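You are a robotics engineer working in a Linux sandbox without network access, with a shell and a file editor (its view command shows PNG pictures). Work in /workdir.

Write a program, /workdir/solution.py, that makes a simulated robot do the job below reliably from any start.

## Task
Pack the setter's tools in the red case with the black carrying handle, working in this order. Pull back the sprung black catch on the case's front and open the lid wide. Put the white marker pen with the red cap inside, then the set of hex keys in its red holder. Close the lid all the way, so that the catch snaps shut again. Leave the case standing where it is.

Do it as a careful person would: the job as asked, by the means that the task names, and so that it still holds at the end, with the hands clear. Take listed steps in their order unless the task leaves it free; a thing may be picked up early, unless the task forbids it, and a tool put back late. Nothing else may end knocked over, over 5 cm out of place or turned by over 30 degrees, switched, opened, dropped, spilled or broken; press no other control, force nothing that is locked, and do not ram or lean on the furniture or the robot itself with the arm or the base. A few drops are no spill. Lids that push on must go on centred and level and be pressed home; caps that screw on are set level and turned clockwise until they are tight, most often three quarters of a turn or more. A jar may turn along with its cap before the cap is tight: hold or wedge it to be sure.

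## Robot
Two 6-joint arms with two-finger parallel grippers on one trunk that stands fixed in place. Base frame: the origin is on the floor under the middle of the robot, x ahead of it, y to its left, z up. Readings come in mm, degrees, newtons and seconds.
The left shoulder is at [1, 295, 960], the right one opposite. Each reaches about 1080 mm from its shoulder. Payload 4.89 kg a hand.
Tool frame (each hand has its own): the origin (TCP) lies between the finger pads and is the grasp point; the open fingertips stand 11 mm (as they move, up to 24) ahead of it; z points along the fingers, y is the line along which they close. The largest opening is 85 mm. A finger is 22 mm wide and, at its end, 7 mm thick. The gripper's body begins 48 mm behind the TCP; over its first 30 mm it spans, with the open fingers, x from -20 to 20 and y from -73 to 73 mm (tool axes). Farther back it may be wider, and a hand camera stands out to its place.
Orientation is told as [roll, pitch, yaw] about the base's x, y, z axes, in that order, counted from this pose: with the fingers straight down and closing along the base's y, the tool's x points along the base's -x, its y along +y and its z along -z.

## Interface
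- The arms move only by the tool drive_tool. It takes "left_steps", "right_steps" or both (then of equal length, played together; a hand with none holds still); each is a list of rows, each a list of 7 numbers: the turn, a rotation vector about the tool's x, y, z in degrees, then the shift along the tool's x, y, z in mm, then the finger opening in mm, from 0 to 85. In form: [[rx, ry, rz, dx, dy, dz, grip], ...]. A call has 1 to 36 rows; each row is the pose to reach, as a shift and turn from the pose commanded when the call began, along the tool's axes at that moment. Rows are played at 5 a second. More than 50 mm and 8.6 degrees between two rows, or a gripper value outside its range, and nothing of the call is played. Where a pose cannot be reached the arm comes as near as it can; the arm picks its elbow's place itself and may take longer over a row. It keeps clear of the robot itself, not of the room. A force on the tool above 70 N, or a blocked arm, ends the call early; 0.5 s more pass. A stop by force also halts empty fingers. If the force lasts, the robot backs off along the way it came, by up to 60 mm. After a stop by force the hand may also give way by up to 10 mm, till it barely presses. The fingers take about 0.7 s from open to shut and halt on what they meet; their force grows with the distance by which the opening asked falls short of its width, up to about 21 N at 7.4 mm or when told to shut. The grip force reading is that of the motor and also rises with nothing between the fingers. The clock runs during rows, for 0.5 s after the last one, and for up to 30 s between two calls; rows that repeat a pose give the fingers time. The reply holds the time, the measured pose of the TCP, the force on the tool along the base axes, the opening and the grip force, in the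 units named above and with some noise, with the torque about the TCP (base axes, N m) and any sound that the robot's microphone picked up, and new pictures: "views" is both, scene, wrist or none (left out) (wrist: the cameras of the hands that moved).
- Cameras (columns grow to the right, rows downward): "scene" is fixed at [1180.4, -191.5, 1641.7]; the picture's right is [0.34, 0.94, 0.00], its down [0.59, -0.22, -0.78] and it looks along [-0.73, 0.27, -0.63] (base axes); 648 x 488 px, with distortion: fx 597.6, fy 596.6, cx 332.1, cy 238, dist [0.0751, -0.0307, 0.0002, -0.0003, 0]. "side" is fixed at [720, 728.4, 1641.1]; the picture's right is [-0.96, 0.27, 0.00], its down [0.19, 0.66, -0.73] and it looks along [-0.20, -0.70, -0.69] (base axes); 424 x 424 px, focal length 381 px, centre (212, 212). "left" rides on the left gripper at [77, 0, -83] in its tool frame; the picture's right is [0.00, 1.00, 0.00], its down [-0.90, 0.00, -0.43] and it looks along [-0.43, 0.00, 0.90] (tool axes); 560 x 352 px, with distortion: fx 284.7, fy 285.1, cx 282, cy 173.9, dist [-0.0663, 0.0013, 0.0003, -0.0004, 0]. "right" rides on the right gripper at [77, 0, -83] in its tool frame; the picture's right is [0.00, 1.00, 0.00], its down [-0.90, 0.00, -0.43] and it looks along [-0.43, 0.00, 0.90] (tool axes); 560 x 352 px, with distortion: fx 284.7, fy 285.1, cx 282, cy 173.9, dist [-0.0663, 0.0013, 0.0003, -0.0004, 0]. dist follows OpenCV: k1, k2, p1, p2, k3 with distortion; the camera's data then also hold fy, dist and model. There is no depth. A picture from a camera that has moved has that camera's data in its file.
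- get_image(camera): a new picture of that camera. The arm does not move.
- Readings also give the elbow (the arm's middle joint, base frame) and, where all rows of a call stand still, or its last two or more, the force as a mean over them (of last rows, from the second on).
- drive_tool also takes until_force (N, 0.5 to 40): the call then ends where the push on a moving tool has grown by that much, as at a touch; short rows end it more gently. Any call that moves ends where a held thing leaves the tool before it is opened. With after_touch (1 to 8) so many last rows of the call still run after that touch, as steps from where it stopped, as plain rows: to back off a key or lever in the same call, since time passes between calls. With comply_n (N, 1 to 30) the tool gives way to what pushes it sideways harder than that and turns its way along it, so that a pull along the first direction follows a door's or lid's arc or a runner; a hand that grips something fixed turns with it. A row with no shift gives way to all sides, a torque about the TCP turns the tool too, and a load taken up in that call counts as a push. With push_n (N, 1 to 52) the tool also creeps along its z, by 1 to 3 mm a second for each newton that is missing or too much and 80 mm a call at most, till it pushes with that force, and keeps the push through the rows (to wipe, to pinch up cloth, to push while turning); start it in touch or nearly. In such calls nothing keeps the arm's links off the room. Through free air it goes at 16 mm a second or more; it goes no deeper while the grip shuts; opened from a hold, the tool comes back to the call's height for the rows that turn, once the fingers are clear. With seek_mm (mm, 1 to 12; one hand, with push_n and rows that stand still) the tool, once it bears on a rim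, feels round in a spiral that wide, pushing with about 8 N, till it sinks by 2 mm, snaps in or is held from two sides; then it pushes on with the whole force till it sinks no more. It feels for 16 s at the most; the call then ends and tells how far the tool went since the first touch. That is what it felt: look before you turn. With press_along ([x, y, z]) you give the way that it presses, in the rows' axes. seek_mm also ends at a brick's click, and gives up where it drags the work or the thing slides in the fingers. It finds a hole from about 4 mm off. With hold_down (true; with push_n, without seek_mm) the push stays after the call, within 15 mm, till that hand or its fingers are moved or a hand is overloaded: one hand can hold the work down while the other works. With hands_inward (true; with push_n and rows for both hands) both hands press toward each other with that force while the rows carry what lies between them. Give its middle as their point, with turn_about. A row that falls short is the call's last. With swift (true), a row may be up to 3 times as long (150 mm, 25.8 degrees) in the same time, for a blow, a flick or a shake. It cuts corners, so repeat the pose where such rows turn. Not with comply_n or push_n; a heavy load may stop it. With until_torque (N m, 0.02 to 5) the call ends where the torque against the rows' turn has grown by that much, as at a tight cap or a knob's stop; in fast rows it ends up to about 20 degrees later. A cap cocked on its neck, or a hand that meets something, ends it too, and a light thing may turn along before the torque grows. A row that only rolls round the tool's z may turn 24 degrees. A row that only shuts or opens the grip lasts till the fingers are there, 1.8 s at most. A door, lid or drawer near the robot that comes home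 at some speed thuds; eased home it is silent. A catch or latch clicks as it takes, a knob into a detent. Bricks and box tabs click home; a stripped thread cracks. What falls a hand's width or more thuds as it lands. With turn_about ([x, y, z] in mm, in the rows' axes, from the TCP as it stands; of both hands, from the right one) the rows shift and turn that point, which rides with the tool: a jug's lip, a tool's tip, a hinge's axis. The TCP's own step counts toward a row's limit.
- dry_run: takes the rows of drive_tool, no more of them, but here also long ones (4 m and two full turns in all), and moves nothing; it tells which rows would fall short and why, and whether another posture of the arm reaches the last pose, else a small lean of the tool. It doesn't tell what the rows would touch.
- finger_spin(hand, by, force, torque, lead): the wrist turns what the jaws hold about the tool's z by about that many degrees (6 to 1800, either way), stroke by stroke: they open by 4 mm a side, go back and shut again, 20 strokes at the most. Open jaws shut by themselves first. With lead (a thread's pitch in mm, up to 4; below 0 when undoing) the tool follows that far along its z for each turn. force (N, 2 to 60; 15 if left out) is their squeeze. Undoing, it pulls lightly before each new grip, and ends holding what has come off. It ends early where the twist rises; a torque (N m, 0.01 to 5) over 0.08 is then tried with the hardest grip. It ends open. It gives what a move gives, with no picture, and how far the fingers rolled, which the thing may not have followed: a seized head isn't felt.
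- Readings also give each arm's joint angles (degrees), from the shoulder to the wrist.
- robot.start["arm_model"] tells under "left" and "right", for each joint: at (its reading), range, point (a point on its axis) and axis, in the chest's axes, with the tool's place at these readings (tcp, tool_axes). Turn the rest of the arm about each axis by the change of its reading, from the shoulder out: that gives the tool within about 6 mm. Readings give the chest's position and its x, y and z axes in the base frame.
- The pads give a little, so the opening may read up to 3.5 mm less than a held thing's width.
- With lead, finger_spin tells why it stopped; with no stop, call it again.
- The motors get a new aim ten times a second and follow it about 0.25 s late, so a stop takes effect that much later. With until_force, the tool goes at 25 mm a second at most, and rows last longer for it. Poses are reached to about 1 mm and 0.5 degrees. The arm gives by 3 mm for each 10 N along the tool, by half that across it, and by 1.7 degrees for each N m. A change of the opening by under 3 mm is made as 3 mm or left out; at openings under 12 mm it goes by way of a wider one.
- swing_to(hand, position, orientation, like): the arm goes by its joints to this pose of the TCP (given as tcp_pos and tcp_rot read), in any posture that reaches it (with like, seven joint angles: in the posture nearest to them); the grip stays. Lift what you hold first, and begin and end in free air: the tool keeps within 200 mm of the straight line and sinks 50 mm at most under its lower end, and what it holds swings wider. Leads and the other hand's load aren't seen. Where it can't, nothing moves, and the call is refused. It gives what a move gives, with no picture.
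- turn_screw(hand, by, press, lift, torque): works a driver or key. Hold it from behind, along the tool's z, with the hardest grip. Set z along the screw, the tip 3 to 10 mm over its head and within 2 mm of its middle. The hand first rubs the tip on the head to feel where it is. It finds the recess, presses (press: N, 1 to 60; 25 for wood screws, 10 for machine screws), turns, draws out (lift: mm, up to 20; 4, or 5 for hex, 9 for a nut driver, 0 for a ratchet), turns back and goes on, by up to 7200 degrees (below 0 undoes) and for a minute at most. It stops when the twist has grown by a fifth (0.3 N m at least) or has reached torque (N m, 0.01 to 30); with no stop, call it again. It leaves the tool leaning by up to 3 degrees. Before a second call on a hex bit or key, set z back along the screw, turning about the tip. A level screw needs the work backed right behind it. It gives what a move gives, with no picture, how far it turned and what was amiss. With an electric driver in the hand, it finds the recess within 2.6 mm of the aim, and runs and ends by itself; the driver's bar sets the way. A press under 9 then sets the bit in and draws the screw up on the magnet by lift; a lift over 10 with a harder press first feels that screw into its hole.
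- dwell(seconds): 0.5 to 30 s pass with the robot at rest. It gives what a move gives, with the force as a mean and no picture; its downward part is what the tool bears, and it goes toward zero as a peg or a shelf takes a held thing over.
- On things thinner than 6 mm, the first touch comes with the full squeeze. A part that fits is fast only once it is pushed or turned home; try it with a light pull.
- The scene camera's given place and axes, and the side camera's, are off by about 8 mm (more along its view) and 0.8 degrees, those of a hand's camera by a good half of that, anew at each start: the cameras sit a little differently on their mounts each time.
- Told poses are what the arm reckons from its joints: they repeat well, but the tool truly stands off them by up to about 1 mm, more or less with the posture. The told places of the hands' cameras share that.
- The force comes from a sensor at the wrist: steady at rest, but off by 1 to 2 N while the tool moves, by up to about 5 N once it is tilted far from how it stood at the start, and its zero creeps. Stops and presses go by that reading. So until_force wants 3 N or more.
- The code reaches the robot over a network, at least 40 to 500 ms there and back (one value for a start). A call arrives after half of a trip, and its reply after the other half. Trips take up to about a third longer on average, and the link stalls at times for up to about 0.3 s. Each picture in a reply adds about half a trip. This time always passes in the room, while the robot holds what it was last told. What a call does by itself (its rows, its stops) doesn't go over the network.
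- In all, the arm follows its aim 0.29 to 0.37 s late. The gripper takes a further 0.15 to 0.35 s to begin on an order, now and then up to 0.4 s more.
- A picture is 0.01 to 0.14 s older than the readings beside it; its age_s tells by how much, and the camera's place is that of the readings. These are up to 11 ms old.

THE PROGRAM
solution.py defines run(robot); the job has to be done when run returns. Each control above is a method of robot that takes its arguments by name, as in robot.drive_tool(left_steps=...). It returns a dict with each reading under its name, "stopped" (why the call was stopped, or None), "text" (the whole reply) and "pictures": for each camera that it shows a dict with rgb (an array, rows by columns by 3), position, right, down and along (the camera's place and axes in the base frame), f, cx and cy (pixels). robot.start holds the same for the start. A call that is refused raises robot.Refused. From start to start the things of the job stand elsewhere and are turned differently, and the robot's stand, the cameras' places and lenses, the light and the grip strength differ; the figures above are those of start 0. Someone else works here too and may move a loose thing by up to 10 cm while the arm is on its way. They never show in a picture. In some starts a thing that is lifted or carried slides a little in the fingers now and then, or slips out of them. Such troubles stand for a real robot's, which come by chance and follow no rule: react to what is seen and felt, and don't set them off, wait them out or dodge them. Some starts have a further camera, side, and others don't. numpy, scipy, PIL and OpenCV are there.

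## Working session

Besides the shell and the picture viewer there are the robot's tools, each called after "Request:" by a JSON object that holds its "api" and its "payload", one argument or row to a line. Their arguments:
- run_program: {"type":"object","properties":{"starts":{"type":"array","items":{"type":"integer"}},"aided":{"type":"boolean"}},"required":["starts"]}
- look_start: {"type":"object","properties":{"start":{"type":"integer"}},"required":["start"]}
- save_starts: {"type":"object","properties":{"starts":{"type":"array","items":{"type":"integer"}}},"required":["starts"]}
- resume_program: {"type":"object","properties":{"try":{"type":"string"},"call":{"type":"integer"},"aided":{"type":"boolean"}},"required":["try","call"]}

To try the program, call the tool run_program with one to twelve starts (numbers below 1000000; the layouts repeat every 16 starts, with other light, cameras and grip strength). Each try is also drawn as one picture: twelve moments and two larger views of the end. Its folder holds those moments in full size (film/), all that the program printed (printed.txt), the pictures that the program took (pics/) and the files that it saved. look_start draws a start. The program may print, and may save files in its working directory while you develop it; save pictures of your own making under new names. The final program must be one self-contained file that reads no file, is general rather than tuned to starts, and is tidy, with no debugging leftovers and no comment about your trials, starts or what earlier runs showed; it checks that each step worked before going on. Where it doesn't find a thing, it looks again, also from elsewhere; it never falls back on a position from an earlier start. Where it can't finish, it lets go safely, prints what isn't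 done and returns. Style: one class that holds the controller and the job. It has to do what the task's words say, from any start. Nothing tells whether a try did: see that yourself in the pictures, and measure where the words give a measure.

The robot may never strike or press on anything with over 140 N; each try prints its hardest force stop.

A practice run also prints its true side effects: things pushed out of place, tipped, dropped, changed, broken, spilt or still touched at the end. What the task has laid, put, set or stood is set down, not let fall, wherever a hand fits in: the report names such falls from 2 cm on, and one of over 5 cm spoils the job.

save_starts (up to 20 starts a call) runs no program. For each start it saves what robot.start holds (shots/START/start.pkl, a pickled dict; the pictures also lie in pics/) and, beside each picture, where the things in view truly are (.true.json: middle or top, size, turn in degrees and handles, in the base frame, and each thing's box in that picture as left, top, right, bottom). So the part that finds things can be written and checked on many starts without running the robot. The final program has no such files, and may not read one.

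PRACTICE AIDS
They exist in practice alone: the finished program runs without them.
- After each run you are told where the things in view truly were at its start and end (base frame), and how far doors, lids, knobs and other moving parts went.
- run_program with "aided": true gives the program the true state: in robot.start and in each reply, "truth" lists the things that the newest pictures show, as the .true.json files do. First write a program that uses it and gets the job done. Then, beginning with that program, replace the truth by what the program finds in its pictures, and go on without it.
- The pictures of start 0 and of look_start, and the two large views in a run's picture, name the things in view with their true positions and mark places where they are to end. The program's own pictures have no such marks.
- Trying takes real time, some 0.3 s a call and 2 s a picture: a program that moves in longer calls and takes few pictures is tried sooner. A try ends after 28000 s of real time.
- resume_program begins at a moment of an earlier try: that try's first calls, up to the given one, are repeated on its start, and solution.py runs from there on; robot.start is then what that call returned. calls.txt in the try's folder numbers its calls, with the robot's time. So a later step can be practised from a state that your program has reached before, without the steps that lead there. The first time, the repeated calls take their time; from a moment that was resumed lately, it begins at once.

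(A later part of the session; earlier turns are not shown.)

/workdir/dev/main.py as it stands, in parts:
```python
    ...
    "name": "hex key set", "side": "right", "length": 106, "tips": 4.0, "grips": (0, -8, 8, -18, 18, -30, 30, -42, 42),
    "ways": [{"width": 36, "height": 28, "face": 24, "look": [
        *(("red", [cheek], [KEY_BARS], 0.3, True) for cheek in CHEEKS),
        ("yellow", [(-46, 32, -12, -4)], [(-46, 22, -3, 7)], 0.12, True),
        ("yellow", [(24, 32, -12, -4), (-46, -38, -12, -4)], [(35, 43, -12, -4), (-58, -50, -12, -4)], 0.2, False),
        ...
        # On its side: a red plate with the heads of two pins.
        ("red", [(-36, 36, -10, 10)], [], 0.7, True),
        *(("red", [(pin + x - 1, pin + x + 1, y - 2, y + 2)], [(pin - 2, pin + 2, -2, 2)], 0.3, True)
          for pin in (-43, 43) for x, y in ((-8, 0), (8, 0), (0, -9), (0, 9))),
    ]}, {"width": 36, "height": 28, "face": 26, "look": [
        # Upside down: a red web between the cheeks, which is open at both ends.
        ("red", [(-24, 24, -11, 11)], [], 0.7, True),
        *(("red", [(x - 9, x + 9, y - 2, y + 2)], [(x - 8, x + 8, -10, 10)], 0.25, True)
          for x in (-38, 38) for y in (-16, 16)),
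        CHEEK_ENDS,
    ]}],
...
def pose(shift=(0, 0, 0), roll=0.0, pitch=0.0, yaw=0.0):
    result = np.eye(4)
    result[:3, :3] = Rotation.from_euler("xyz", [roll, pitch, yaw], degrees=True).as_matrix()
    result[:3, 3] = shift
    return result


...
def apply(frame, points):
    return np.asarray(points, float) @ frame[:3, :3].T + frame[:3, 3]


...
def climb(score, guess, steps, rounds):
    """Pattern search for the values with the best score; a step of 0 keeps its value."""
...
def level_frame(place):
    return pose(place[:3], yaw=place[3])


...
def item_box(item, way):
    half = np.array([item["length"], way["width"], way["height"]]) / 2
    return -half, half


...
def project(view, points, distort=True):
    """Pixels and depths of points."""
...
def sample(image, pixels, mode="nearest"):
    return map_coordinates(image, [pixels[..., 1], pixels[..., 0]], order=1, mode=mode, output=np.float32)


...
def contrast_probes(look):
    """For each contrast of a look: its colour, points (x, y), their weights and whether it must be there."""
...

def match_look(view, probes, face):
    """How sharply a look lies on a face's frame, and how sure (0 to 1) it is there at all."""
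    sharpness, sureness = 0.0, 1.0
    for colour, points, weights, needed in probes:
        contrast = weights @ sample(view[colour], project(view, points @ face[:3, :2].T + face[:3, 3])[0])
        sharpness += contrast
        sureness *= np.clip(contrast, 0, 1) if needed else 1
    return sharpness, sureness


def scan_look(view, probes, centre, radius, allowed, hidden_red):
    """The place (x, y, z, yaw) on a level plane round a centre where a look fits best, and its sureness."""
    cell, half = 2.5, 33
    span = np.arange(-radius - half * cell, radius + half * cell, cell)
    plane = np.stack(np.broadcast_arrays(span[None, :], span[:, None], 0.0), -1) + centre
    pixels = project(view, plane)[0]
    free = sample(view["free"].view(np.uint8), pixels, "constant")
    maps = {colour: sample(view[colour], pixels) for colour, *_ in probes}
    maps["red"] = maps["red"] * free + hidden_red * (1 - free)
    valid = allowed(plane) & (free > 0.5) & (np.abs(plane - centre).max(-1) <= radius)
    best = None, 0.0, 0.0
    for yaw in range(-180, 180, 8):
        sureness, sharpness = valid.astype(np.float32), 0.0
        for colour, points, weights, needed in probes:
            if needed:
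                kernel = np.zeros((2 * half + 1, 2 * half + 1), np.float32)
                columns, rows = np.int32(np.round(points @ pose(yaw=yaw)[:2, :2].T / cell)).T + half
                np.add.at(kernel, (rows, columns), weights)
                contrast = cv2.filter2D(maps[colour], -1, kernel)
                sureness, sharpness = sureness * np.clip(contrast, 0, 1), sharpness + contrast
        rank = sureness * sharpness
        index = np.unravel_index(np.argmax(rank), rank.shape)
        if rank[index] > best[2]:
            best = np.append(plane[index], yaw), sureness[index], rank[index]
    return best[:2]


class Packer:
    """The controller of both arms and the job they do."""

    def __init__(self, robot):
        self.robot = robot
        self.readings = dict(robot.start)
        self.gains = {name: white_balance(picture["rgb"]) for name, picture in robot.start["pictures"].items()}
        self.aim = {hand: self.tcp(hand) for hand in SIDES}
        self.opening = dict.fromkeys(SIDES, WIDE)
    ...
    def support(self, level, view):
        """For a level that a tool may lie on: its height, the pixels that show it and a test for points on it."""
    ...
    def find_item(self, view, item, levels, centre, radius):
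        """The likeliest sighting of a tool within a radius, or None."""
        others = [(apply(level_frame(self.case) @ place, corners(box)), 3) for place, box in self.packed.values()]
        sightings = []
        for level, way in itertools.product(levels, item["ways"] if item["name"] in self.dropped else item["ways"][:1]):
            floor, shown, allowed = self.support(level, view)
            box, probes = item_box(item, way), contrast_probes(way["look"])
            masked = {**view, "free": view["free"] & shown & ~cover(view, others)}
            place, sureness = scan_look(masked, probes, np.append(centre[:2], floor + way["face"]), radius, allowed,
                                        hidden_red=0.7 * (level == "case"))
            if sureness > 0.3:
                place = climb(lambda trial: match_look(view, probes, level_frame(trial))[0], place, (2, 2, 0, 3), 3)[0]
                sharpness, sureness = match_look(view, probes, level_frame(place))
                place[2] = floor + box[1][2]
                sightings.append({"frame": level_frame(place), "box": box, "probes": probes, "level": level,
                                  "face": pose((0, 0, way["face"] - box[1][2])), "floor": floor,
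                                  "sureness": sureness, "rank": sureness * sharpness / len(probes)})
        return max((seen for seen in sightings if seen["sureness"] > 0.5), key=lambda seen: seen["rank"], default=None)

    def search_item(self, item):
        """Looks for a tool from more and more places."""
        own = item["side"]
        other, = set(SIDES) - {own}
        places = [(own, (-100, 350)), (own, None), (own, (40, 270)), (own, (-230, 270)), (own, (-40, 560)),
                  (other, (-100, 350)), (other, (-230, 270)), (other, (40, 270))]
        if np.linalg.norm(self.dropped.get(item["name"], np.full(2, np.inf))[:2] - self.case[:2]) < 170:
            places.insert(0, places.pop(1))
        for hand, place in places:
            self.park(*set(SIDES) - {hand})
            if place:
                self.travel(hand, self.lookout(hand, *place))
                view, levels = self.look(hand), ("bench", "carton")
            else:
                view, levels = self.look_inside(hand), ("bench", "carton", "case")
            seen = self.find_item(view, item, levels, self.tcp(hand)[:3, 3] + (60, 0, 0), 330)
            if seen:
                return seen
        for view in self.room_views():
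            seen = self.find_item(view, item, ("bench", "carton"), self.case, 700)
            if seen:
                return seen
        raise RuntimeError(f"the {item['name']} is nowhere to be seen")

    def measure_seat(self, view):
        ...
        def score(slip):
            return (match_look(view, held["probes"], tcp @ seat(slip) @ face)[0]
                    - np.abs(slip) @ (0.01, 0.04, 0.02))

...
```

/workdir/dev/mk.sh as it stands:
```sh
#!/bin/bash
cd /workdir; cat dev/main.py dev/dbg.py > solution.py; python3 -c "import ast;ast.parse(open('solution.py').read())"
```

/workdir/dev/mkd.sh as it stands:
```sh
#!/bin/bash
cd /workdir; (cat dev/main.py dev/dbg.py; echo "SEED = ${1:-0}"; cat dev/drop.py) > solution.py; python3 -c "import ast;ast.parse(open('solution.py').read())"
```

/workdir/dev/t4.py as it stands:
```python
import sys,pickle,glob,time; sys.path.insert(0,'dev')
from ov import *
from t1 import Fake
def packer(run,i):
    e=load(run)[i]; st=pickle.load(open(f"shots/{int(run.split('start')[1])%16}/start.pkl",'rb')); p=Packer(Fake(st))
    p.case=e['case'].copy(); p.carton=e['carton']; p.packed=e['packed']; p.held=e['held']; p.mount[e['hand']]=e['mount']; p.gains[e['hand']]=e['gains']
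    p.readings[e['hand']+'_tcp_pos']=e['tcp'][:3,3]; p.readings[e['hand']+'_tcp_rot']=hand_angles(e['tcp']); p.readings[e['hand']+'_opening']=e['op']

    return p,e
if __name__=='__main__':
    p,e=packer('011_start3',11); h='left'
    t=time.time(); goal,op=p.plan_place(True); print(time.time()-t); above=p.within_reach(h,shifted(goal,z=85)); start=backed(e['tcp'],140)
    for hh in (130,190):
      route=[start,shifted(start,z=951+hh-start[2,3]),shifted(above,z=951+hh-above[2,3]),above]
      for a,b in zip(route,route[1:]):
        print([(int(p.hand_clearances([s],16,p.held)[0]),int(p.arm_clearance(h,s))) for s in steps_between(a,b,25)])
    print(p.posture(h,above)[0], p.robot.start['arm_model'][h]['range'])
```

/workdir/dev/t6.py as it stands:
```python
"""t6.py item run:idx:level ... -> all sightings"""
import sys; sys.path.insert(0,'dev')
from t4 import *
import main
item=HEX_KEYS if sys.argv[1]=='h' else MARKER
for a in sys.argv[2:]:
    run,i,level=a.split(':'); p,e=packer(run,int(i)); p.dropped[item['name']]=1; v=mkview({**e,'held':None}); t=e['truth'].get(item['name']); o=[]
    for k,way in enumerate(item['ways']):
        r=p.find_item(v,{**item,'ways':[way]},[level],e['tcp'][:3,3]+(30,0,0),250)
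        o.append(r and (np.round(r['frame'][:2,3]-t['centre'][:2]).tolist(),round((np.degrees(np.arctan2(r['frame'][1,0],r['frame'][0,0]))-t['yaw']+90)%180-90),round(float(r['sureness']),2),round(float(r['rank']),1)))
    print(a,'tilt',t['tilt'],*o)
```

View /workdir/view/m.png

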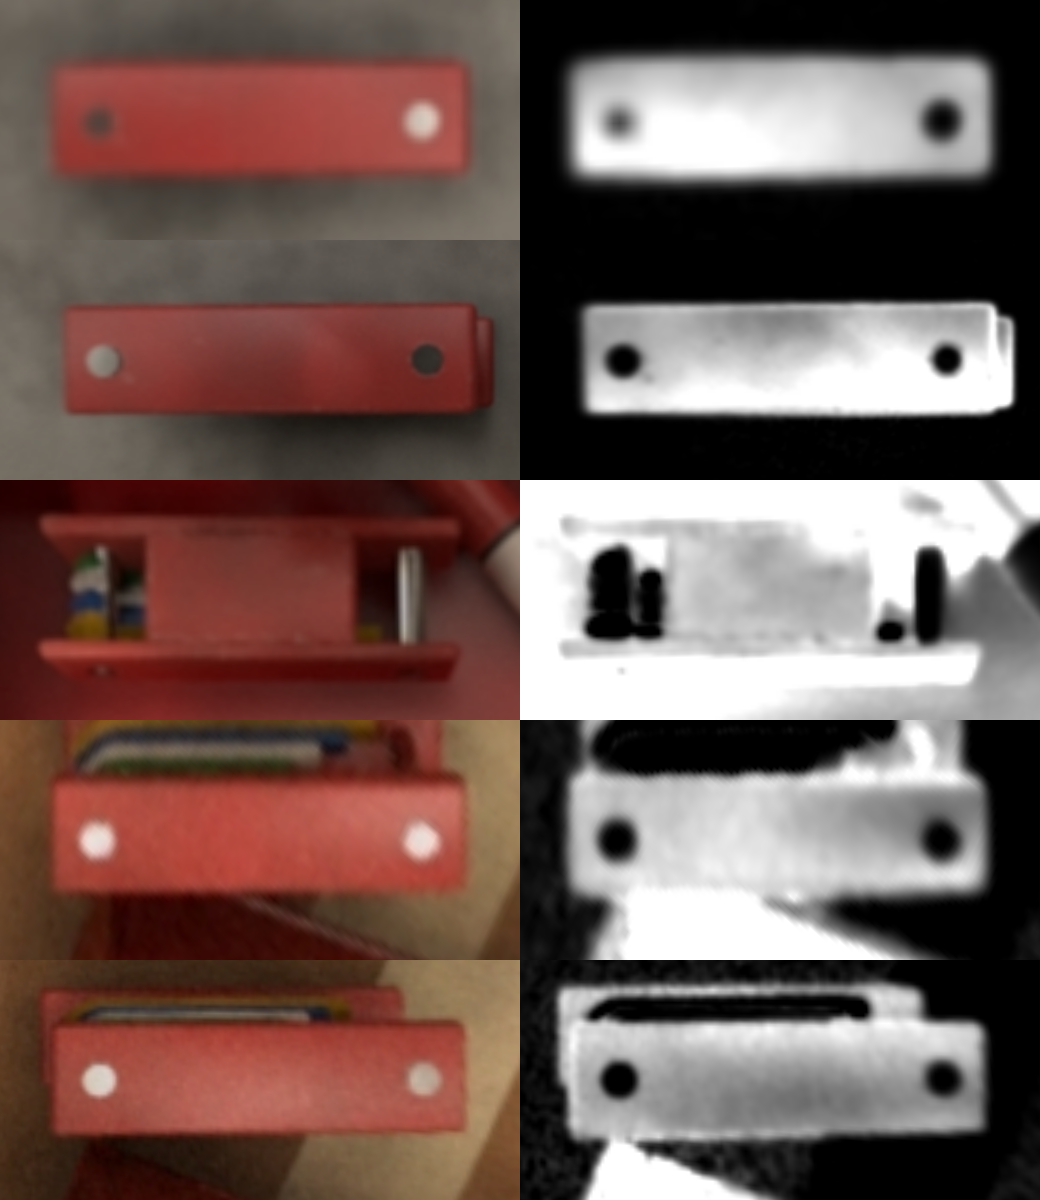

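```bash
cd /workdir && python3 - <<'EOF'
s=open('dev/main.py').read()
def rep(a,b,n=1):
    global s
    assert s.count(a)==n,(a,s.count(a))
    s=s.replace(a,b)
rep("for pin in (-43, 43) for x, y in ((-8, 0), (8, 0), (0, -9), (0, 9))),","for pin in (-40.5, 40.5) for x, y in ((-8, 0), (8, 0), (0, -9), (0, 9))),")
rep('''        ("red", [(-36, 36, -10, 10)], [], 0.7, True),''','''        ("red", [(-34, 34, -10, 10)], [], 0.5, True),''')
rep('''        ("red", [(-24, 24, -11, 11)], [], 0.7, True),''','''        ("red", [(-24, 24, -11, 11)], [], 0.5, True),''')
rep('''[(x - 8, x + 8, -10, 10)], 0.25, True)
          for x in (-38, 38) for y in (-16, 16)),
''','''[(x - 7, x + 7, -10, 10)], 0.3, True)
          for x in (-38, 38) for y in (-16, 16)),
''')
a=s.index('def match_look('); b=s.index('class Packer:')
s=s[:a]+'''def match_look(view, probes, face):
    """How sharply a look lies on a face's frame, and how sure (0 to 1) it is there at all."""
    contrasts = np.array([weights @ sample(view[colour], project(view, points @ face[:3, :2].T + face[:3, 3])[0])
                          for colour, points, weights, _ in probes])
    return contrasts.mean(), np.clip(contrasts[[needed for *_, needed in probes]].min(), 0, 1)


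def scan_look(view, probes, centre, radius, allowed):
    """The few places (x, y, z, yaw) on a level plane round a centre where a look fits best."""
    cell, half = 2.5, 30
    span = np.arange(-radius - half * cell, radius + half * cell, cell)
    plane = np.stack(np.broadcast_arrays(span[None, :], span[:, None], 0.0), -1) + centre
    pixels = project(view, plane)[0]
    free = sample(view["free"].view(np.uint8), pixels, "constant")
    maps = {colour: sample(view[colour], pixels) * (1 if colour == "pale" else free) for colour, *_ in probes}
    valid = allowed(plane) & (free > 0.5) & (np.abs(plane - centre).max(-1) <= radius)
    near_red = cv2.dilate(np.uint8(maps["red"] > 0.3), np.ones((half, half)))
    left, top, width, height = cv2.boundingRect(near_red * valid)
    if not width:
        return []
    window = np.s_[max(top - half, 0):top + height + half, max(left - half, 0):left + width + half]
    ranks, places = [], []
    for yaw in range(-180, 180, 6):
        contrasts = []
        for colour, points, weights, needed in probes:
            if needed:
                kernel = np.zeros((2 * half + 1, 2 * half + 1), np.float32)
                columns, rows = np.int32(np.round(points @ pose(yaw=yaw)[:2, :2].T / cell)).T + half
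                np.add.at(kernel, (rows, columns), weights)
                contrasts.append(cv2.filter2D(maps[colour][window], -1, kernel))
        rank = valid[window] * np.clip(np.min(contrasts, axis=0), 0, 1) * np.mean(contrasts, axis=0)
        ranks.append(rank.max())
        places.append(np.append(plane[window].reshape(-1, 3)[np.argmax(rank)], yaw))
    peaks = ranks * (ranks >= np.maximum(np.roll(ranks, 1), np.roll(ranks, -1)))
    return [places[index] for index in np.argsort(-peaks)[:4] if peaks[index] > max(0.25, peaks.max() / 2)]


'''+s[b:]
a=s.index('        others = [(apply(level_frame(self.case) @ place'); b=s.index('    def search_item(')
s=s[:a]+'''        sightings = []
        for level, way in itertools.product(levels, item["ways"] if item["name"] in self.dropped else item["ways"][:1]):
            floor, shown, allowed = self.support(level, view)
            box, probes = item_box(item, way), contrast_probes(way["look"])
            masked = {**view, "free": view["free"] & shown}
            for place in scan_look(masked, probes, np.append(centre[:2], floor + way["face"]), radius, allowed):
                place = climb(lambda trial: match_look(view, probes, level_frame(trial))[0], place, (2, 2, 0, 3), 3)[0]
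                sharpness, sureness = match_look(view, probes, level_frame(place))
                place[2] = floor + box[1][2]
                sightings.append({"frame": level_frame(place), "box": box, "probes": probes, "level": level,
                                  "face": pose((0, 0, way["face"] - box[1][2])), "floor": floor,
                                  "sureness": sureness, "rank": sureness * sharpness})
        return max((seen for seen in sightings if seen["sureness"] > 0.6), key=lambda seen: seen["rank"], default=None)

'''+s[b:]
rep("np.abs(slip) @ (0.01, 0.04, 0.02))","np.abs(slip) @ (0.002, 0.008, 0.004))")
rep('''[(-46, 32, -12, -4)], [(-46, 22, -3, 7)]''','''[(-46, 32, -12, -4)], [(-46, 22, -3, 7)]''')
open('dev/main.py','w').write(s)
EOF
time python3 dev/t6.py h 018_start102:{16,18,21,22,23,24}:bench 015_start6:46:case 015_start9:{42,43,44}:carton 015_start9:42:case 018_start101:28:case 018_start101:15:case 018_start101:{16,21}:bench;  python3 dev/t6.py m 018_start102:{8,10}:bench 018_start102:15:case
```

```text
018_start102:16:bench tilt 0 ([-3.0, -1.0], 0, 1.0, 1.6) None None
018_start102:18:bench tilt 0 ([-3.0, -0.0], 0, 1.0, 1.9) None None
018_start102:21:bench tilt 90 None ([-2.0, -1.0], 0, 1.0, 1.8) None
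018_start102:22:bench tilt 90 None ([-2.0, -1.0], 0, 1.0, 2.3) None
018_start102:23:bench tilt 90 None ([-1.0, -0.0], 0, 1.0, 2.5) None
018_start102:24:bench tilt 90 None ([-1.0, -1.0], 0, 1.0, 2.5) None
015_start6:46:case tilt 180 None None ([-4.0, -1.0], 0, 1.0, 1.9)
015_start9:42:carton tilt 90 None ([-1.0, -3.0], 0, 1.0, 2.4) None
015_start9:43:carton tilt 90 ([-3.0, -14.0], 1, 0.89, 1.0) ([2.0, -1.0], 0, 1.0, 2.2) ([0.0, -7.0], 14, 0.85, 1.0)
015_start9:44:carton tilt 90 None ([0.0, -2.0], 0, 1.0, 2.1) None
015_start9:42:case tilt 90 None None ([53.0, 198.0], -15, 0.65, 0.7)
018_start101:28:case tilt 0 ([1.0, -2.0], 0, 1.0, 2.1) ([9.0, 33.0], -43, 0.69, 1.2) ([-19.0, 27.0], -39, 0.98, 1.4)
018_start101:15:case tilt 0 None None None
018_start101:16:bench tilt 0 ([-1.0, -2.0], 0, 1.0, 1.5) None None
018_start101:21:bench tilt 0 ([-2.0, -2.0], 0, 1.0, 1.5) None None
018_start102:8:bench tilt 0 ([0.0, 0.0], 0, 1.0, 1.4)
018_start102:10:bench tilt 0 ([1.0, 1.0], 0, 1.0, 1.8)
018_start102:15:case tilt 0 ([0.0, 1.0], -1, 1.0, 1.8)
real	0m40.195s
user	0m39.776s
sys	0m0.564s
```

```bash
cd /workdir && sed -i 's/if seen\["sureness"\] > 0.6), key/if seen["rank"] > 0.8), key/; s/"height": 28, "face": 24/"height": 28, "face": 26/' dev/main.py && dev/mk.sh
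```

```text
(no output)
```

Request:
{"api": "run_program", "payload": {
  "starts": [102,104,105,106,107,108,109,110,111,112,113,114],
  "aided": true
}}

```text
start 102: the program ran to its end; ended at 238 s after 102 calls; force stops 0; side effects: none; picture: runs/019_start102/film.png
truly, at the start (base frame, mm): tip case lid middle [662.0, 17.0, 1026.0], turned to -0.0 degrees (shut 0.0, open 100.0); marker pen middle [666.0, 334.0, 829.0], turned -23.0 degrees; welding tip case middle [664.0, 17.0, 983.0], turned -79.0 degrees; hex key set middle [515.0, -305.0, 834.0], turned -164.0 degrees; tip case catch middle [585.0, 2.0, 1003.0], turned to -0.0 degrees (shut 0.0, open 40.0); taped carton middle [650.0, 0.0, 885.0], turned -90.0 degrees
truly, at the end (base frame, mm): tip case lid middle [661.0, 16.0, 1026.0], turned to -0.0 degrees (shut 0.0, open 100.0); marker pen middle [657.0, 46.0, 963.0], turned 61.0 degrees; welding tip case middle [662.0, 16.0, 983.0], turned -79.0 degrees; hex key set middle [680.0, -24.0, 968.0], turned -119.0 degrees; tip case catch middle [584.0, 1.0, 1003.0], turned to -0.0 degrees (shut 0.0, open 40.0); round table power switch middle [781.0, 302.0, 872.0], turned to 0.0 degrees (shut 0.0, open 90.0); round table index button middle [781.0, 241.0, 865.0], slid to -0.0 (shut 0.0, open 4.0); bare studded flange middle [785.0, -415.0, 837.0], turned -98.0 degrees; steel flange middle [837.0, 525.0, 891.0], turned -90.0 degrees
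truly, parts that move: tip case lid turns from 0 (shut) to 100 (open) degrees: -0 at the start, -0 to 100 on the way, -0 at the end; tip case catch turns from 0 (shut) to 40 (open) degrees: -0 at the start, -0 to 36 on the way, -0 at the end; round table power switch turns from 0 (shut) to 90 (open) degrees: 0 at the start, 0 to 0 on the way, 0 at the end; round table index button slides from 0 (shut) to 4 (open) mm: -0 at the start, -0 to -0 on the way, -0 at the end; gauge plunger slides from 0 (shut) to 70 (open) mm: 0 at the start, 0 to 0 on the way, 0 at the end; small round table turns from 0 (shut) to 360 (open) degrees: -0 at the start, -0 to -0 on the way, -0 at the end; upper bench drawer slides from 0 (shut) to 360 (open) mm: 0 at the start, 0 to 0 on the way, 0 at the end
both tools are in the case and its catch is shut.

start 104: the program ran to its end; ended at 219 s after 102 calls; force stops 0; side effects: none; picture: runs/019_start104/film.png
truly, at the start (base frame, mm): tip case lid middle [640.0, -76.0, 1026.0], turned to -0.0 degrees (shut 0.0, open 100.0); marker pen middle [628.0, 213.0, 829.0], turned 129.0 degrees; welding tip case middle [642.0, -76.0, 983.0], turned -113.0 degrees; hex key set middle [686.0, -442.0, 834.0], turned 136.0 degrees; tip case catch middle [569.0, -45.0, 1003.0], turned to -0.0 degrees (shut 0.0, open 40.0)
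truly, at the end (base frame, mm): tip case lid middle [636.0, -76.0, 1026.0], turned to -0.0 degrees (shut 0.0, open 100.0); marker pen middle [647.0, -45.0, 963.0], turned -153.0 degrees; welding tip case middle [637.0, -77.0, 983.0], turned -113.0 degrees; hex key set middle [624.0, -119.0, 968.0], turned -153.0 degrees; tip case catch middle [563.0, -46.0, 1003.0], turned to -0.0 degrees (shut 0.0, open 40.0); round table power switch middle [831.0, 252.0, 872.0], turned to 0.0 degrees (shut 0.0, open 90.0)
truly, parts that move: tip case lid turns from 0 (shut) to 100 (open) degrees: -0 at the start, -0 to 100 on the way, -0 at the end; tip case catch turns from 0 (shut) to 40 (open) degrees: -0 at the start, -0 to 38.6 on the way, -0 at the end; round table power switch turns from 0 (shut) to 90 (open) degrees: 0 at the start, 0 to 0 on the way, 0 at the end; round table index button slides from 0 (shut) to 4 (open) mm: -0 at the start, -0 to -0 on the way, -0 at the end; gauge plunger slides from 0 (shut) to 70 (open) mm: 0 at the start, 0 to 0 on the way, 0 at the end; scale power button slides from 0 (shut) to 4 (open) mm: -0 at the start, -0 to -0 on the way, -0 at the end; first press button slides from 0 (shut) to 4 (open) mm: -0 at the start, -0 to -0 on the way, -0 at the end; reset button slides from 0 (shut) to 4 (open) mm: -0 at the start, -0 to -0 on the way, -0 at the end
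both tools are in the case and its catch is shut.

start 105: the program ran to its end; ended at 285 s after 134 calls; force stops 0; side effects: none; picture: runs/019_start105/film.png
truly, at the start (base frame, mm): tip case lid middle [693.0, 56.0, 1026.0], turned to -0.0 degrees (shut 0.0, open 100.0); marker pen middle [683.0, 409.0, 829.0], turned -167.0 degrees; welding tip case middle [695.0, 56.0, 983.0], turned -93.0 degrees; hex key set middle [625.0, -536.0, 834.0], turned -63.0 degrees; tip case catch middle [615.0, 60.0, 1003.0], turned to -0.0 degrees (shut 0.0, open 40.0)
truly, at the end (base frame, mm): tip case lid middle [691.0, 57.0, 1026.0], turned to -0.0 degrees (shut 0.0, open 100.0); marker pen middle [694.0, 90.0, 963.0], turned 126.0 degrees; welding tip case middle [693.0, 57.0, 983.0], turned -94.0 degrees; hex key set middle [682.0, 11.0, 968.0], turned -44.0 degrees; tip case catch middle [613.0, 62.0, 1003.0], turned to -0.0 degrees (shut 0.0, open 40.0); round table power switch middle [831.0, 302.0, 872.0], turned to 0.0 degrees (shut 0.0, open 90.0); round table index button middle [831.0, 241.0, 865.0], slid to -0.0 (shut 0.0, open 4.0)
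truly, parts that move: tip case lid turns from 0 (shut) to 100 (open) degrees: -0 at the start, -0 to 100 on the way, -0 at the end; tip case catch turns from 0 (shut) to 40 (open) degrees: -0 at the start, -0 to 38.4 on the way, -0 at the end; round table power switch turns from 0 (shut) to 90 (open) degrees: 0 at the start, 0 to 0 on the way, 0 at the end; round table index button slides from 0 (shut) to 4 (open) mm: -0 at the start, -0 to -0 on the way, -0 at the end; gauge plunger slides from 0 (shut) to 70 (open) mm: 0 at the start, 0 to 0 on the way, 0 at the end; small round table turns from 0 (shut) to 360 (open) degrees: -0 at the start, -0 to -0 on the way, -0 at the end; reset button slides from 0 (shut) to 4 (open) mm: -0 at the start, -0 to -0 on the way, -0 at the end; first press button slides from 0 (shut) to 4 (open) mm: -0 at the start, -0 to -0 on the way, -0 at the end
the marker pen has been moved. the marker pen slipped out of the fingers. both tools are in the case and its catch is shut.

start 106: the program ran to its end; ended at 308 s after 140 calls; force stops 0; side effects: none; picture: runs/019_start106/film.png
truly, at the start (base frame, mm): tip case lid middle [612.0, 26.0, 1026.0], turned to -0.0 degrees (shut 0.0, open 100.0); marker pen middle [598.0, 374.0, 829.0], turned -56.0 degrees; welding tip case middle [614.0, 26.0, 983.0], turned -106.0 degrees; hex key set middle [554.0, -430.0, 834.0], turned 114.0 degrees; tip case catch middle [537.0, 47.0, 1003.0], turned to -0.0 degrees (shut 0.0, open 40.0)
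truly, at the end (base frame, mm): tip case lid middle [610.0, 27.0, 1026.0], turned to -0.0 degrees (shut 0.0, open 100.0); marker pen middle [618.0, 58.0, 962.0], turned 34.0 degrees; welding tip case middle [612.0, 26.0, 983.0], turned -106.0 degrees; hex key set middle [607.0, -14.0, 968.0], turned -146.0 degrees; tip case catch middle [535.0, 48.0, 1003.0], turned to -0.0 degrees (shut 0.0, open 40.0); round table power switch middle [781.0, 302.0, 872.0], turned to 0.0 degrees (shut 0.0, open 90.0); round table index button middle [781.0, 241.0, 865.0], slid to -0.0 (shut 0.0, open 4.0)
truly, parts that move: tip case lid turns from 0 (shut) to 100 (open) degrees: -0 at the start, -0 to 100 on the way, -0 at the end; tip case catch turns from 0 (shut) to 40 (open) degrees: -0 at the start, -0 to 38.3 on the way, -0 at the end; round table power switch turns from 0 (shut) to 90 (open) degrees: 0 at the start, 0 to 0 on the way, 0 at the end; round table index button slides from 0 (shut) to 4 (open) mm: -0 at the start, -0 to -0 on the way, -0 at the end; gauge plunger slides from 0 (shut) to 70 (open) mm: 0 at the start, 0 to 0 on the way, 0 at the end; small round table turns from 0 (shut) to 360 (open) degrees: -0 at the start, -0 to -0 on the way, -0 at the end; upper bench drawer slides from 0 (shut) to 360 (open) mm: 0 at the start, 0 to 0 on the way, 0 at the end; first press button slides from 0 (shut) to 4 (open) mm: -0 at the start, -0 to -0 on the way, -0 at the end
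the marker pen slipped out of the fingers. the hex key set slipped out of the fingers. both tools are in the case and its catch is shut.

start 107: the program ran to its end; ended at 226 s after 102 calls; force stops 0; side effects: none; picture: runs/019_start107/film.png
truly, at the start (base frame, mm): tip case lid middle [646.0, 49.0, 1026.0], turned to -0.0 degrees (shut 0.0, open 100.0); marker pen middle [660.0, 256.0, 829.0], turned 144.0 degrees; welding tip case middle [647.0, 48.0, 983.0], turned -132.0 degrees; hex key set middle [674.0, -362.0, 834.0], turned -175.0 degrees; tip case catch middle [587.0, 102.0, 1003.0], turned to -0.0 degrees (shut 0.0, open 40.0)
truly, at the end (base frame, mm): tip case lid middle [644.0, 51.0, 1026.0], turned to -0.0 degrees (shut 0.0, open 100.0); marker pen middle [666.0, 76.0, 963.0], turned 89.0 degrees; welding tip case middle [645.0, 50.0, 983.0], turned -131.0 degrees; hex key set middle [610.0, 20.0, 968.0], turned 89.0 degrees; tip case catch middle [585.0, 103.0, 1003.0], turned to -0.0 degrees (shut 0.0, open 40.0); round table power switch middle [781.0, 302.0, 872.0], turned to 0.0 degrees (shut 0.0, open 90.0); round table index button middle [781.0, 241.0, 865.0], slid to -0.0 (shut 0.0, open 4.0)
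truly, parts that move: tip case lid turns from 0 (shut) to 100 (open) degrees: -0 at the start, -0 to 100 on the way, -0 at the end; tip case catch turns from 0 (shut) to 40 (open) degrees: -0 at the start, -0 to 38.5 on the way, -0 at the end; round table power switch turns from 0 (shut) to 90 (open) degrees: 0 at the start, 0 to 0 on the way, 0 at the end; round table index button slides from 0 (shut) to 4 (open) mm: -0 at the start, -0 to -0 on the way, -0 at the end; gauge plunger slides from 0 (shut) to 70 (open) mm: 0 at the start, 0 to 0 on the way, 0 at the end; scale power button slides from 0 (shut) to 4 (open) mm: -0 at the start, -0 to -0 on the way, -0 at the end; first press button slides from 0 (shut) to 4 (open) mm: -0 at the start, -0 to -0 on the way, -0 at the end; reset button slides from 0 (shut) to 4 (open) mm: -0 at the start, -0 to -0 on the way, -0 at the end
both tools are in the case and its catch is shut.

start 108: the program ran to its end; ended at 222 s after 104 calls; force stops 0; side effects: none; picture: runs/019_start108/film.png
truly, at the start (base frame, mm): tip case lid middle [756.0, 115.0, 1026.0], turned to -0.0 degrees (shut 0.0, open 100.0); marker pen middle [754.0, 296.0, 829.0], turned 5.0 degrees; welding tip case middle [758.0, 115.0, 983.0], turned -65.0 degrees; hex key set middle [701.0, -263.0, 834.0], turned -60.0 degrees
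truly, at the end (base frame, mm): tip case lid middle [753.0, 113.0, 1026.0], turned to -0.0 degrees (shut 0.0, open 100.0); marker pen middle [739.0, 142.0, 963.0], turned -25.0 degrees; welding tip case middle [755.0, 114.0, 983.0], turned -65.0 degrees; hex key set middle [774.0, 70.0, 968.0], turned -25.0 degrees; tip case catch middle [683.0, 80.0, 1003.0], turned to -0.0 degrees (shut 0.0, open 40.0); round table power switch middle [881.0, 402.0, 872.0], turned to 0.0 degrees (shut 0.0, open 90.0); round table index button middle [881.0, 341.0, 865.0], slid to -0.0 (shut 0.0, open 4.0); bare studded flange middle [885.0, -315.0, 837.0], turned -98.0 degrees
truly, parts that move: tip case lid turns from 0 (shut) to 100 (open) degrees: -0 at the start, -0 to 100 on the way, -0 at the end; tip case catch turns from 0 (shut) to 40 (open) degrees: -0 at the start, -0 to 34 on the way, -0 at the end; round table index button slides from 0 (shut) to 4 (open) mm: -0 at the start, -0 to -0 on the way, -0 at the end; round table power switch turns from 0 (shut) to 90 (open) degrees: 0 at the start, 0 to 0 on the way, 0 at the end; gauge plunger slides from 0 (shut) to 70 (open) mm: 0 at the start, 0 to 0 on the way, 0 at the end; scale tare button slides from 0 (shut) to 4 (open) mm: -0 at the start, -0 to -0 on the way, -0 at the end; scale power button slides from 0 (shut) to 4 (open) mm: -0 at the start, -0 to -0 on the way, -0 at the end; first press button slides from 0 (shut) to 4 (open) mm: -0 at the start, -0 to -0 on the way, -0 at the end
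both tools are in the case and its catch is shut.

start 109: the program ran to its end; ended at 134 s after 73 calls; force stops 0; side effects: none; picture: runs/019_start109/film.png
truly, at the start (base frame, mm): tip case lid middle [693.0, 16.0, 1026.0], turned to -0.0 degrees (shut 0.0, open 100.0); marker pen middle [697.0, 403.0, 829.0], turned 12.0 degrees; welding tip case middle [695.0, 16.0, 983.0], turned -72.0 degrees; hex key set middle [725.0, -407.0, 834.0], turned -109.0 degrees; tip case catch middle [619.0, -9.0, 1003.0], turned to -0.0 degrees (shut 0.0, open 40.0)
truly, at the end (base frame, mm): tip case lid middle [787.0, 45.0, 1084.0], turned to 100.0 degrees (shut 0.0, open 100.0); marker pen middle [649.0, 159.0, 830.0], turned 1.0 degrees; welding tip case middle [693.0, 15.0, 983.0], turned -72.0 degrees; hex key set middle [725.0, -407.0, 834.0], turned -109.0 degrees; tip case catch middle [779.0, 43.0, 1165.0], turned to -0.0 degrees (shut 0.0, open 40.0); round table power switch middle [831.0, 302.0, 872.0], turned to 0.0 degrees (shut 0.0, open 90.0); round table index button middle [831.0, 241.0, 865.0], slid to -0.0 (shut 0.0, open 4.0)
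truly, parts that move: tip case lid turns from 0 (shut) to 100 (open) degrees: -0 at the start, -0 to 100 on the way, 100 at the end; tip case catch turns from 0 (shut) to 40 (open) degrees: -0 at the start, -0 to 30.8 on the way, -0 at the end; round table power switch turns from 0 (shut) to 90 (open) degrees: 0 at the start, 0 to 0 on the way, 0 at the end; round table index button slides from 0 (shut) to 4 (open) mm: -0 at the start, -0 to -0 on the way, -0 at the end; gauge plunger slides from 0 (shut) to 70 (open) mm: 0 at the start, 0 to 0 on the way, 0 at the end; small round table turns from 0 (shut) to 360 (open) degrees: -0 at the start, -0 to -0 on the way, -0 at the end
the marker pen slipped out of the fingers. there is no room to take the marker pen. there is no room to take the marker pen. there is no room to take the marker pen. there is no room to take the marker pen. there is no room to take the marker pen. there is no room to take the marker pen. packing the marker pen, packing the hex key set, closing the lid, clearing the hands.

start 110: the program ran to its end; ended at 263 s after 115 calls; force stops 0; side effects: none; picture: runs/019_start110/film.png
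truly, at the start (base frame, mm): tip case lid middle [669.0, 50.0, 1026.0], turned to -0.0 degrees (shut 0.0, open 100.0); marker pen middle [623.0, 458.0, 829.0], turned 103.0 degrees; welding tip case middle [671.0, 50.0, 983.0], turned -60.0 degrees; hex key set middle [576.0, -373.0, 834.0], turned -41.0 degrees; tip case catch middle [602.0, 10.0, 1003.0], turned to -0.0 degrees (shut 0.0, open 40.0)
truly, at the end (base frame, mm): tip case lid middle [667.0, 47.0, 1026.0], turned to -0.0 degrees (shut 0.0, open 100.0); marker pen middle [651.0, 76.0, 963.0], turned -101.0 degrees; welding tip case middle [669.0, 48.0, 983.0], turned -60.0 degrees; hex key set middle [695.0, 14.0, 968.0], turned 79.0 degrees; tip case catch middle [599.0, 9.0, 1003.0], turned to -0.0 degrees (shut 0.0, open 40.0); round table power switch middle [831.0, 352.0, 872.0], turned to 0.0 degrees (shut 0.0, open 90.0); round table index button middle [831.0, 291.0, 865.0], slid to -0.0 (shut 0.0, open 4.0)
truly, parts that move: tip case lid turns from 0 (shut) to 100 (open) degrees: -0 at the start, -0 to 100 on the way, -0 at the end; tip case catch turns from 0 (shut) to 40 (open) degrees: -0 at the start, -0 to 37.7 on the way, -0 at the end; round table power switch turns from 0 (shut) to 90 (open) degrees: 0 at the start, 0 to 0 on the way, 0 at the end; round table index button slides from 0 (shut) to 4 (open) mm: -0 at the start, -0 to -0 on the way, -0 at the end; gauge plunger slides from 0 (shut) to 70 (open) mm: 0 at the start, 0 to 0 on the way, 0 at the end; small round table turns from 0 (shut) to 360 (open) degrees: -0 at the start, -0 to -0 on the way, -0 at the end; upper bench drawer slides from 0 (shut) to 360 (open) mm: 0 at the start, 0 to 0 on the way, 0 at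 the end; first press button slides from 0 (shut) to 4 (open) mm: -0 at the start, -0 to -0 on the way, -0 at the end
the marker pen has been moved. both tools are in the case and its catch is shut.

start 111: the program ran to its end; ended at 234 s after 115 calls; force stops 0; side effects: none; picture: runs/019_start111/film.png
truly, at the start (base frame, mm): tip case lid middle [546.0, 24.0, 1026.0], turned to -0.0 degrees (shut 0.0, open 100.0); marker pen middle [536.0, 374.0, 829.0], turned 145.0 degrees; welding tip case middle [548.0, 24.0, 983.0], turned -114.0 degrees; hex key set middle [551.0, -235.0, 834.0], turned -153.0 degrees; tip case catch middle [475.0, 55.0, 1003.0], turned to -0.0 degrees (shut 0.0, open 40.0); taped carton middle [600.0, 0.0, 885.0], turned -90.0 degrees
truly, at the end (base frame, mm): tip case lid middle [541.0, 27.0, 1026.0], turned to -0.0 degrees (shut 0.0, open 100.0); marker pen middle [551.0, 57.0, 963.0], turned -153.0 degrees; welding tip case middle [542.0, 27.0, 983.0], turned -113.0 degrees; hex key set middle [528.0, -15.0, 968.0], turned -153.0 degrees; tip case catch middle [469.0, 58.0, 1003.0], turned to -0.0 degrees (shut 0.0, open 40.0); round table power switch middle [731.0, 302.0, 872.0], turned to 0.0 degrees (shut 0.0, open 90.0)
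truly, parts that move: tip case lid turns from 0 (shut) to 100 (open) degrees: -0 at the start, -0 to 100 on the way, -0 at the end; tip case catch turns from 0 (shut) to 40 (open) degrees: -0 at the start, -0 to 38.7 on the way, -0 at the end; round table power switch turns from 0 (shut) to 90 (open) degrees: 0 at the start, 0 to 0 on the way, 0 at the end; round table index button slides from 0 (shut) to 4 (open) mm: -0 at the start, -0 to -0 on the way, -0 at the end; gauge plunger slides from 0 (shut) to 70 (open) mm: 0 at the start, 0 to 0 on the way, 0 at the end; small round table turns from 0 (shut) to 360 (open) degrees: -0 at the start, -0 to -0 on the way, -0 at the end; upper bench drawer slides from 0 (shut) to 360 (open) mm: 0 at the start, 0 to 0 on the way, 0 at the end; first press button slides from 0 (shut) to 4 (open) mm: -0 at the start, -0 to -0 on the way, -0 at the end
the marker pen has been moved. both tools are in the case and its catch is shut.

start 112: the program ran to its end; ended at 244 s after 102 calls; force stops 0; side effects: none; picture: runs/019_start112/film.png
truly, at the start (base frame, mm): tip case lid middle [632.0, 13.0, 1026.0], turned to -0.0 degrees (shut 0.0, open 100.0); marker pen middle [669.0, 386.0, 829.0], turned -163.0 degrees; welding tip case middle [633.0, 12.0, 983.0], turned -128.0 degrees; hex key set middle [469.0, -300.0, 834.0], turned -154.0 degrees; tip case catch middle [570.0, 61.0, 1003.0], turned to -0.0 degrees (shut 0.0, open 40.0)
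truly, at the end (base frame, mm): tip case lid middle [628.0, 14.0, 1026.0], turned to -0.0 degrees (shut 0.0, open 100.0); marker pen middle [649.0, 43.0, 963.0], turned 93.0 degrees; welding tip case middle [630.0, 13.0, 983.0], turned -127.0 degrees; hex key set middle [596.0, -17.0, 968.0], turned 103.0 degrees; tip case catch middle [566.0, 62.0, 1003.0], turned to -0.0 degrees (shut 0.0, open 40.0); round table power switch middle [781.0, 302.0, 872.0], turned to 0.0 degrees (shut 0.0, open 90.0); round table index button middle [781.0, 241.0, 865.0], slid to -0.0 (shut 0.0, open 4.0)
truly, parts that move: tip case lid turns from 0 (shut) to 100 (open) degrees: -0 at the start, -0 to 100 on the way, -0 at the end; tip case catch turns from 0 (shut) to 40 (open) degrees: -0 at the start, -0 to 39.2 on the way, -0 at the end; round table power switch turns from 0 (shut) to 90 (open) degrees: 0 at the start, 0 to 0 on the way, 0 at the end; round table index button slides from 0 (shut) to 4 (open) mm: -0 at the start, -0 to -0 on the way, -0 at the end; gauge plunger slides from 0 (shut) to 70 (open) mm: 0 at the start, 0 to 0 on the way, 0 at the end; small round table turns from 0 (shut) to 360 (open) degrees: -0 at the start, -0 to -0 on the way, -0 at the end; upper bench drawer slides from 0 (shut) to 360 (open) mm: 0 at the start, 0 to 0 on the way, 0 at the end; lower bench drawer slides from 0 (shut) to 360 (open) mm: 0 at the start, 0 to 0 on the way, 0 at the end
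both tools are in the case and its catch is shut.

start 113: the program ran to its end; ended at 218 s after 102 calls; force stops 0; side effects: none; picture: runs/019_start113/film.png
truly, at the start (base frame, mm): tip case lid middle [694.0, 53.0, 1026.0], turned to -0.0 degrees (shut 0.0, open 100.0); marker pen middle [695.0, 254.0, 829.0], turned 26.0 degrees; welding tip case middle [696.0, 53.0, 983.0], turned -98.0 degrees; hex key set middle [662.0, -542.0, 834.0], turned 63.0 degrees; tip case catch middle [617.0, 64.0, 1003.0], turned to -0.0 degrees (shut 0.0, open 40.0)
truly, at the end (base frame, mm): tip case lid middle [691.0, 56.0, 1026.0], turned to -0.0 degrees (shut 0.0, open 100.0); marker pen middle [696.0, 87.0, 963.0], turned -59.0 degrees; welding tip case middle [693.0, 56.0, 983.0], turned -99.0 degrees; hex key set middle [677.0, 9.0, 968.0], turned -59.0 degrees; tip case catch middle [614.0, 68.0, 1003.0], turned to -0.0 degrees (shut 0.0, open 40.0); round table power switch middle [831.0, 302.0, 872.0], turned to 0.0 degrees (shut 0.0, open 90.0); round table index button middle [831.0, 241.0, 865.0], slid to -0.0 (shut 0.0, open 4.0)
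truly, parts that move: tip case lid turns from 0 (shut) to 100 (open) degrees: -0 at the start, -0 to 100 on the way, -0 at the end; tip case catch turns from 0 (shut) to 40 (open) degrees: -0 at the start, -0 to 38.9 on the way, -0 at the end; round table power switch turns from 0 (shut) to 90 (open) degrees: 0 at the start, 0 to 0 on the way, 0 at the end; round table index button slides from 0 (shut) to 4 (open) mm: -0 at the start, -0 to -0 on the way, -0 at the end; gauge plunger slides from 0 (shut) to 70 (open) mm: 0 at the start, 0 to 0 on the way, 0 at the end; scale power button slides from 0 (shut) to 4 (open) mm: -0 at the start, -0 to -0 on the way, -0 at the end; reset button slides from 0 (shut) to 4 (open) mm: -0 at the start, -0 to -0 on the way, -0 at the end; jog button slides from 0 (shut) to 4 (open) mm: -0 at the start, -0 to -0 on the way, -0 at the end
both tools are in the case and its catch is shut.

start 114: the program ran to its end; ended at 295 s after 139 calls; force stops 0; side effects: none; picture: runs/019_start114/film.png
truly, at the start (base frame, mm): tip case lid middle [673.0, 59.0, 1026.0], turned to -0.0 degrees (shut 0.0, open 100.0); marker pen middle [677.0, 383.0, 829.0], turned -67.0 degrees; welding tip case middle [675.0, 59.0, 983.0], turned -104.0 degrees; hex key set middle [463.0, -341.0, 834.0], turned 66.0 degrees; tip case catch middle [597.0, 78.0, 1003.0], turned to -0.0 degrees (shut 0.0, open 40.0)
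truly, at the end (base frame, mm): tip case lid middle [770.0, 36.0, 1084.0], turned to 100.0 degrees (shut 0.0, open 100.0); marker pen middle [761.0, 443.0, 829.0], turned -58.0 degrees; welding tip case middle [674.0, 59.0, 983.0], turned -104.0 degrees; hex key set middle [463.0, -341.0, 834.0], turned 66.0 degrees; steel flange middle [837.0, 525.0, 891.0], turned -90.0 degrees; round table power switch middle [781.0, 302.0, 872.0], turned to 0.0 degrees (shut 0.0, open 90.0); round table index button middle [781.0, 241.0, 865.0], slid to -0.0 (shut 0.0, open 4.0); small round table middle [965.0, 525.0, 882.0], turned to 0.0 degrees (shut 0.0, open 360.0); stud middle [838.0, 120.0, 831.0], turned 175.0 degrees; stud middle [861.0, 125.0, 840.0], turned -87.0 degrees; steel cup middle [860.0, 120.0, 845.0], turned -90.0 degrees; stud middle [867.0, 120.0, 831.0], turned 175.0 degrees; stud middle [853.0, 120.0, 831.0], turned -5.0 degrees; stud middle [849.0, 111.0, 841.0], turned 88.0 degrees; stud middle [882.0, 120.0, 831.0], turned -5.0 degrees; tip case catch middle [762.0, 38.0, 1165.0], turned to -0.0 degrees (shut 0.0, open 40.0)
truly, parts that move: tip case lid turns from 0 (shut) to 100 (open) degrees: -0 at the start, -0 to 100 on the way, 100 at the end; tip case catch turns from 0 (shut) to 40 (open) degrees: -0 at the start, -0 to 29.6 on the way, -0 at the end; round table power switch turns from 0 (shut) to 90 (open) degrees: 0 at the start, 0 to 0 on the way, 0 at the end; round table index button slides from 0 (shut) to 4 (open) mm: -0 at the start, -0 to -0 on the way, -0 at the end; gauge plunger slides from 0 (shut) to 70 (open) mm: 0 at the start, 0 to 0 on the way, 0 at the end; small round table turns from 0 (shut) to 360 (open) degrees: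 -0 at the start, -0 to -0 on the way, 0 at the end; scale power button slides from 0 (shut) to 4 (open) mm: -0 at the start, -0 to -0 on the way, -0 at the end
the marker pen slipped out of the fingers. the fingers met something above the marker pen. the fingers met something above the marker pen. the fingers met something above the marker pen. the fingers met something above the marker pen. the fingers met something above the marker pen. the fingers met something above the marker pen. packing the marker pen, packing the hex key set, closing the lid, clearing the hands.
```

```bash
cd /workdir; for d in runs/019_*; do grep -A4 SLIP $d/trace.txt | grep -E "SLIP|find L" | cut -c1-220 | sed "s/array//g; s/^/${d##*start} /"; done; grep -h "case L" runs/019_*/trace.txt | sed 's/.*\] \([01]\.[0-9]*\) lid.*/\1/' | sort -n | head -8 | tr '\n' ' '; grep -h "cal " runs/019_*/trace.txt | cut -c10- | head -24
```

```text
105 [133s c66] SLIP marker pen after 6.4s from origin [  1.8 -10.5 233.6] in case [-84.4 311.1 129.5] stopped in row 8 (left hand): the held thing left the tool; the commanded pose is now the measured one
105 [142s c71] find L17 marker pen ('bench', ([628.5, 379.6, 828.5]), -166.5, 1.0, 1.42) [16.5 18. ] 5.0 true ([629.0, 382.0, 829.0], -166.0, 0)
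106 [108s c52] SLIP marker pen after 4.3s from origin [ -0.2  -0.  140. ] in case [-105.7  332.1   35.7] stopped in row 9 (left hand): the held thing left the tool; the commanded pose is now the measured one
106 [118s c57] find L13 marker pen ('bench', ([637.6, 400.9, 828.6]), -51.0, 1.0, 1.58) [16.5 18. ] 5.0 true ([638.0, 404.0, 828.0], -51.0, 145)
106 [204s c96] SLIP hex key set after 7.6s from origin [ 15.5 124.3 233. ] in case [  47.8 -328.9  130.2] stopped in row 12 (right hand): the held thing left the tool; the commanded pose is now the measured one
106 [211s c100] find L26 hex key set ('bench', ([ 562.8, -360. ,  833.6]), 132.0, 1.0, 1.58) [36. 28.] 12.0 true ([565.0, -360.0, 834.0], 131.0, 0)
109 [104s c53] SLIP marker pen after 6.9s from origin [-44.4 -88.  233.6] in case [ 56.3 299.2 129.6] stopped in row 11 (left hand): the held thing left the tool; the commanded pose is now the measured one
109 [113s c58] find L13 marker pen ('bench', ([648.2, 160.6, 828.9]), 0.8, 1.0, 1.81) [16.5 18. ] 5.0 true ([649.0, 159.0, 830.0], 1.0, 54)
114 [117s c53] SLIP marker pen after 6.4s from origin [  0.5   0.1 214.5] in case [-70.6 313.8 111.2] stopped in row 5 (left hand): the held thing left the tool; the commanded pose is now the measured one
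114 [128s c58] find L13 marker pen ('bench', ([756.1, 439.5, 827.2]), -57.7, 1.0, 1.45) [16.5 18. ] 5.0 true ([761.0, 443.0, 829.0], -58.0, 179)
0.61 0.76 0.77 0.77 0.78 0.78 0.78 0.78 cal left [-0.4 -0.6 -4.4] rot [0.17, 0.32, 0.28] (1.0, [24, 38, 44])
 cal right [-4.3  0.7  2.5] rot [-0.44, -0.01, -0.07] (1.0, [34, 35, 51])
cal left [ 3.4 -4.5 -5.8] rot [0.09, 0.02, -0.05] (0.96, [5, 26, 42])
 cal right [0.7 5.5 2.9] rot [0.07, 0.31, 0.2] (0.91, [23, 42, 36])
cal left [ 0.   2.5 -9.8] rot [0.03, -0.36, 0.56] (1.0, [18, 43, 47])
 cal right [-0.8 -1.   1.8] rot [0.19, 0.07, 0.32] (1.0, [42, 47, 72])
cal left [ 0.7  0.2 -4. ] rot [-0.68, 0.39, 0.26] (0.91, [20, 38, 45])
 cal right [-4.2  1.1 -1. ] rot [0.11, -0.16, 0.6] (1.0, [44, 43, 48])
cal left [-2.3  2.4 -1.5] rot [0.13, 0.33, 0.01] (1.0, [22, 46, 39])
 cal right [-2.6 -3.5  3.8] rot [-0.23, -0.38, 0.28] (1.0, [31, 30, 53])
cal left [ 1.4 -2.   8.5] rot [0.31, -0.08, 0.24] (1.0, [35, 51, 46])
 cal right [ 0.2 -6.7 -0.6] rot [-0.34, -0.21, 0.59] (0.96, [25, 59, 54])
cal left [ 0.2  1.7 -1.4] rot [-0.13, 0.08, 0.01] (1.0, [27, 41, 37])
 cal right [3.5 2.8 0.2] rot [0.03, -0.28, 0.35] (1.0, [28, 30, 58])
cal left [2.1 0.8 3.9] rot [-0.02, 0.28, -0.41] (1.0, [18, 42, 46])
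 cal right [ 0.9  1.6 -3.2] rot [0.11, 0.81, 0.49] (1.0, [33, 49, 43])
cal left [-5.5  0.8 -2.3] rot [0.29, 0.07, -0.05] (0.95, [37, 57, 97])
 cal right [ 1.7  5.6 -0.1] rot [-0.24, -0.24, -0.13] (1.0, [50, 63, 76])
cal left [ 0.8  2.8 -6.5] rot [0.1, 0.26, 0.47] (1.0, [20, 52, 60])
 cal right [-4.   5.6 -4.9] rot [-0.07, 0.43, -0.32] (1.0, [44, 68, 66])
cal left [-0.6  2.2  8.6] rot [-0.08, 0.61, 0.11] (1.0, [20, 36, 46])
 cal right [-5.6  4.6 -2.4] rot [-0.06, 0.63, -0.23] (1.0, [30, 40, 54])
cal left [1.4 2.4 5.9] rot [-0.4, -0.03, -0.14] (1.0, [16, 49, 59])
 cal right [-1.6 -1.6 -7.4] rot [0.12, -0.43, -0.2] (1.0, [28, 37, 49])
```

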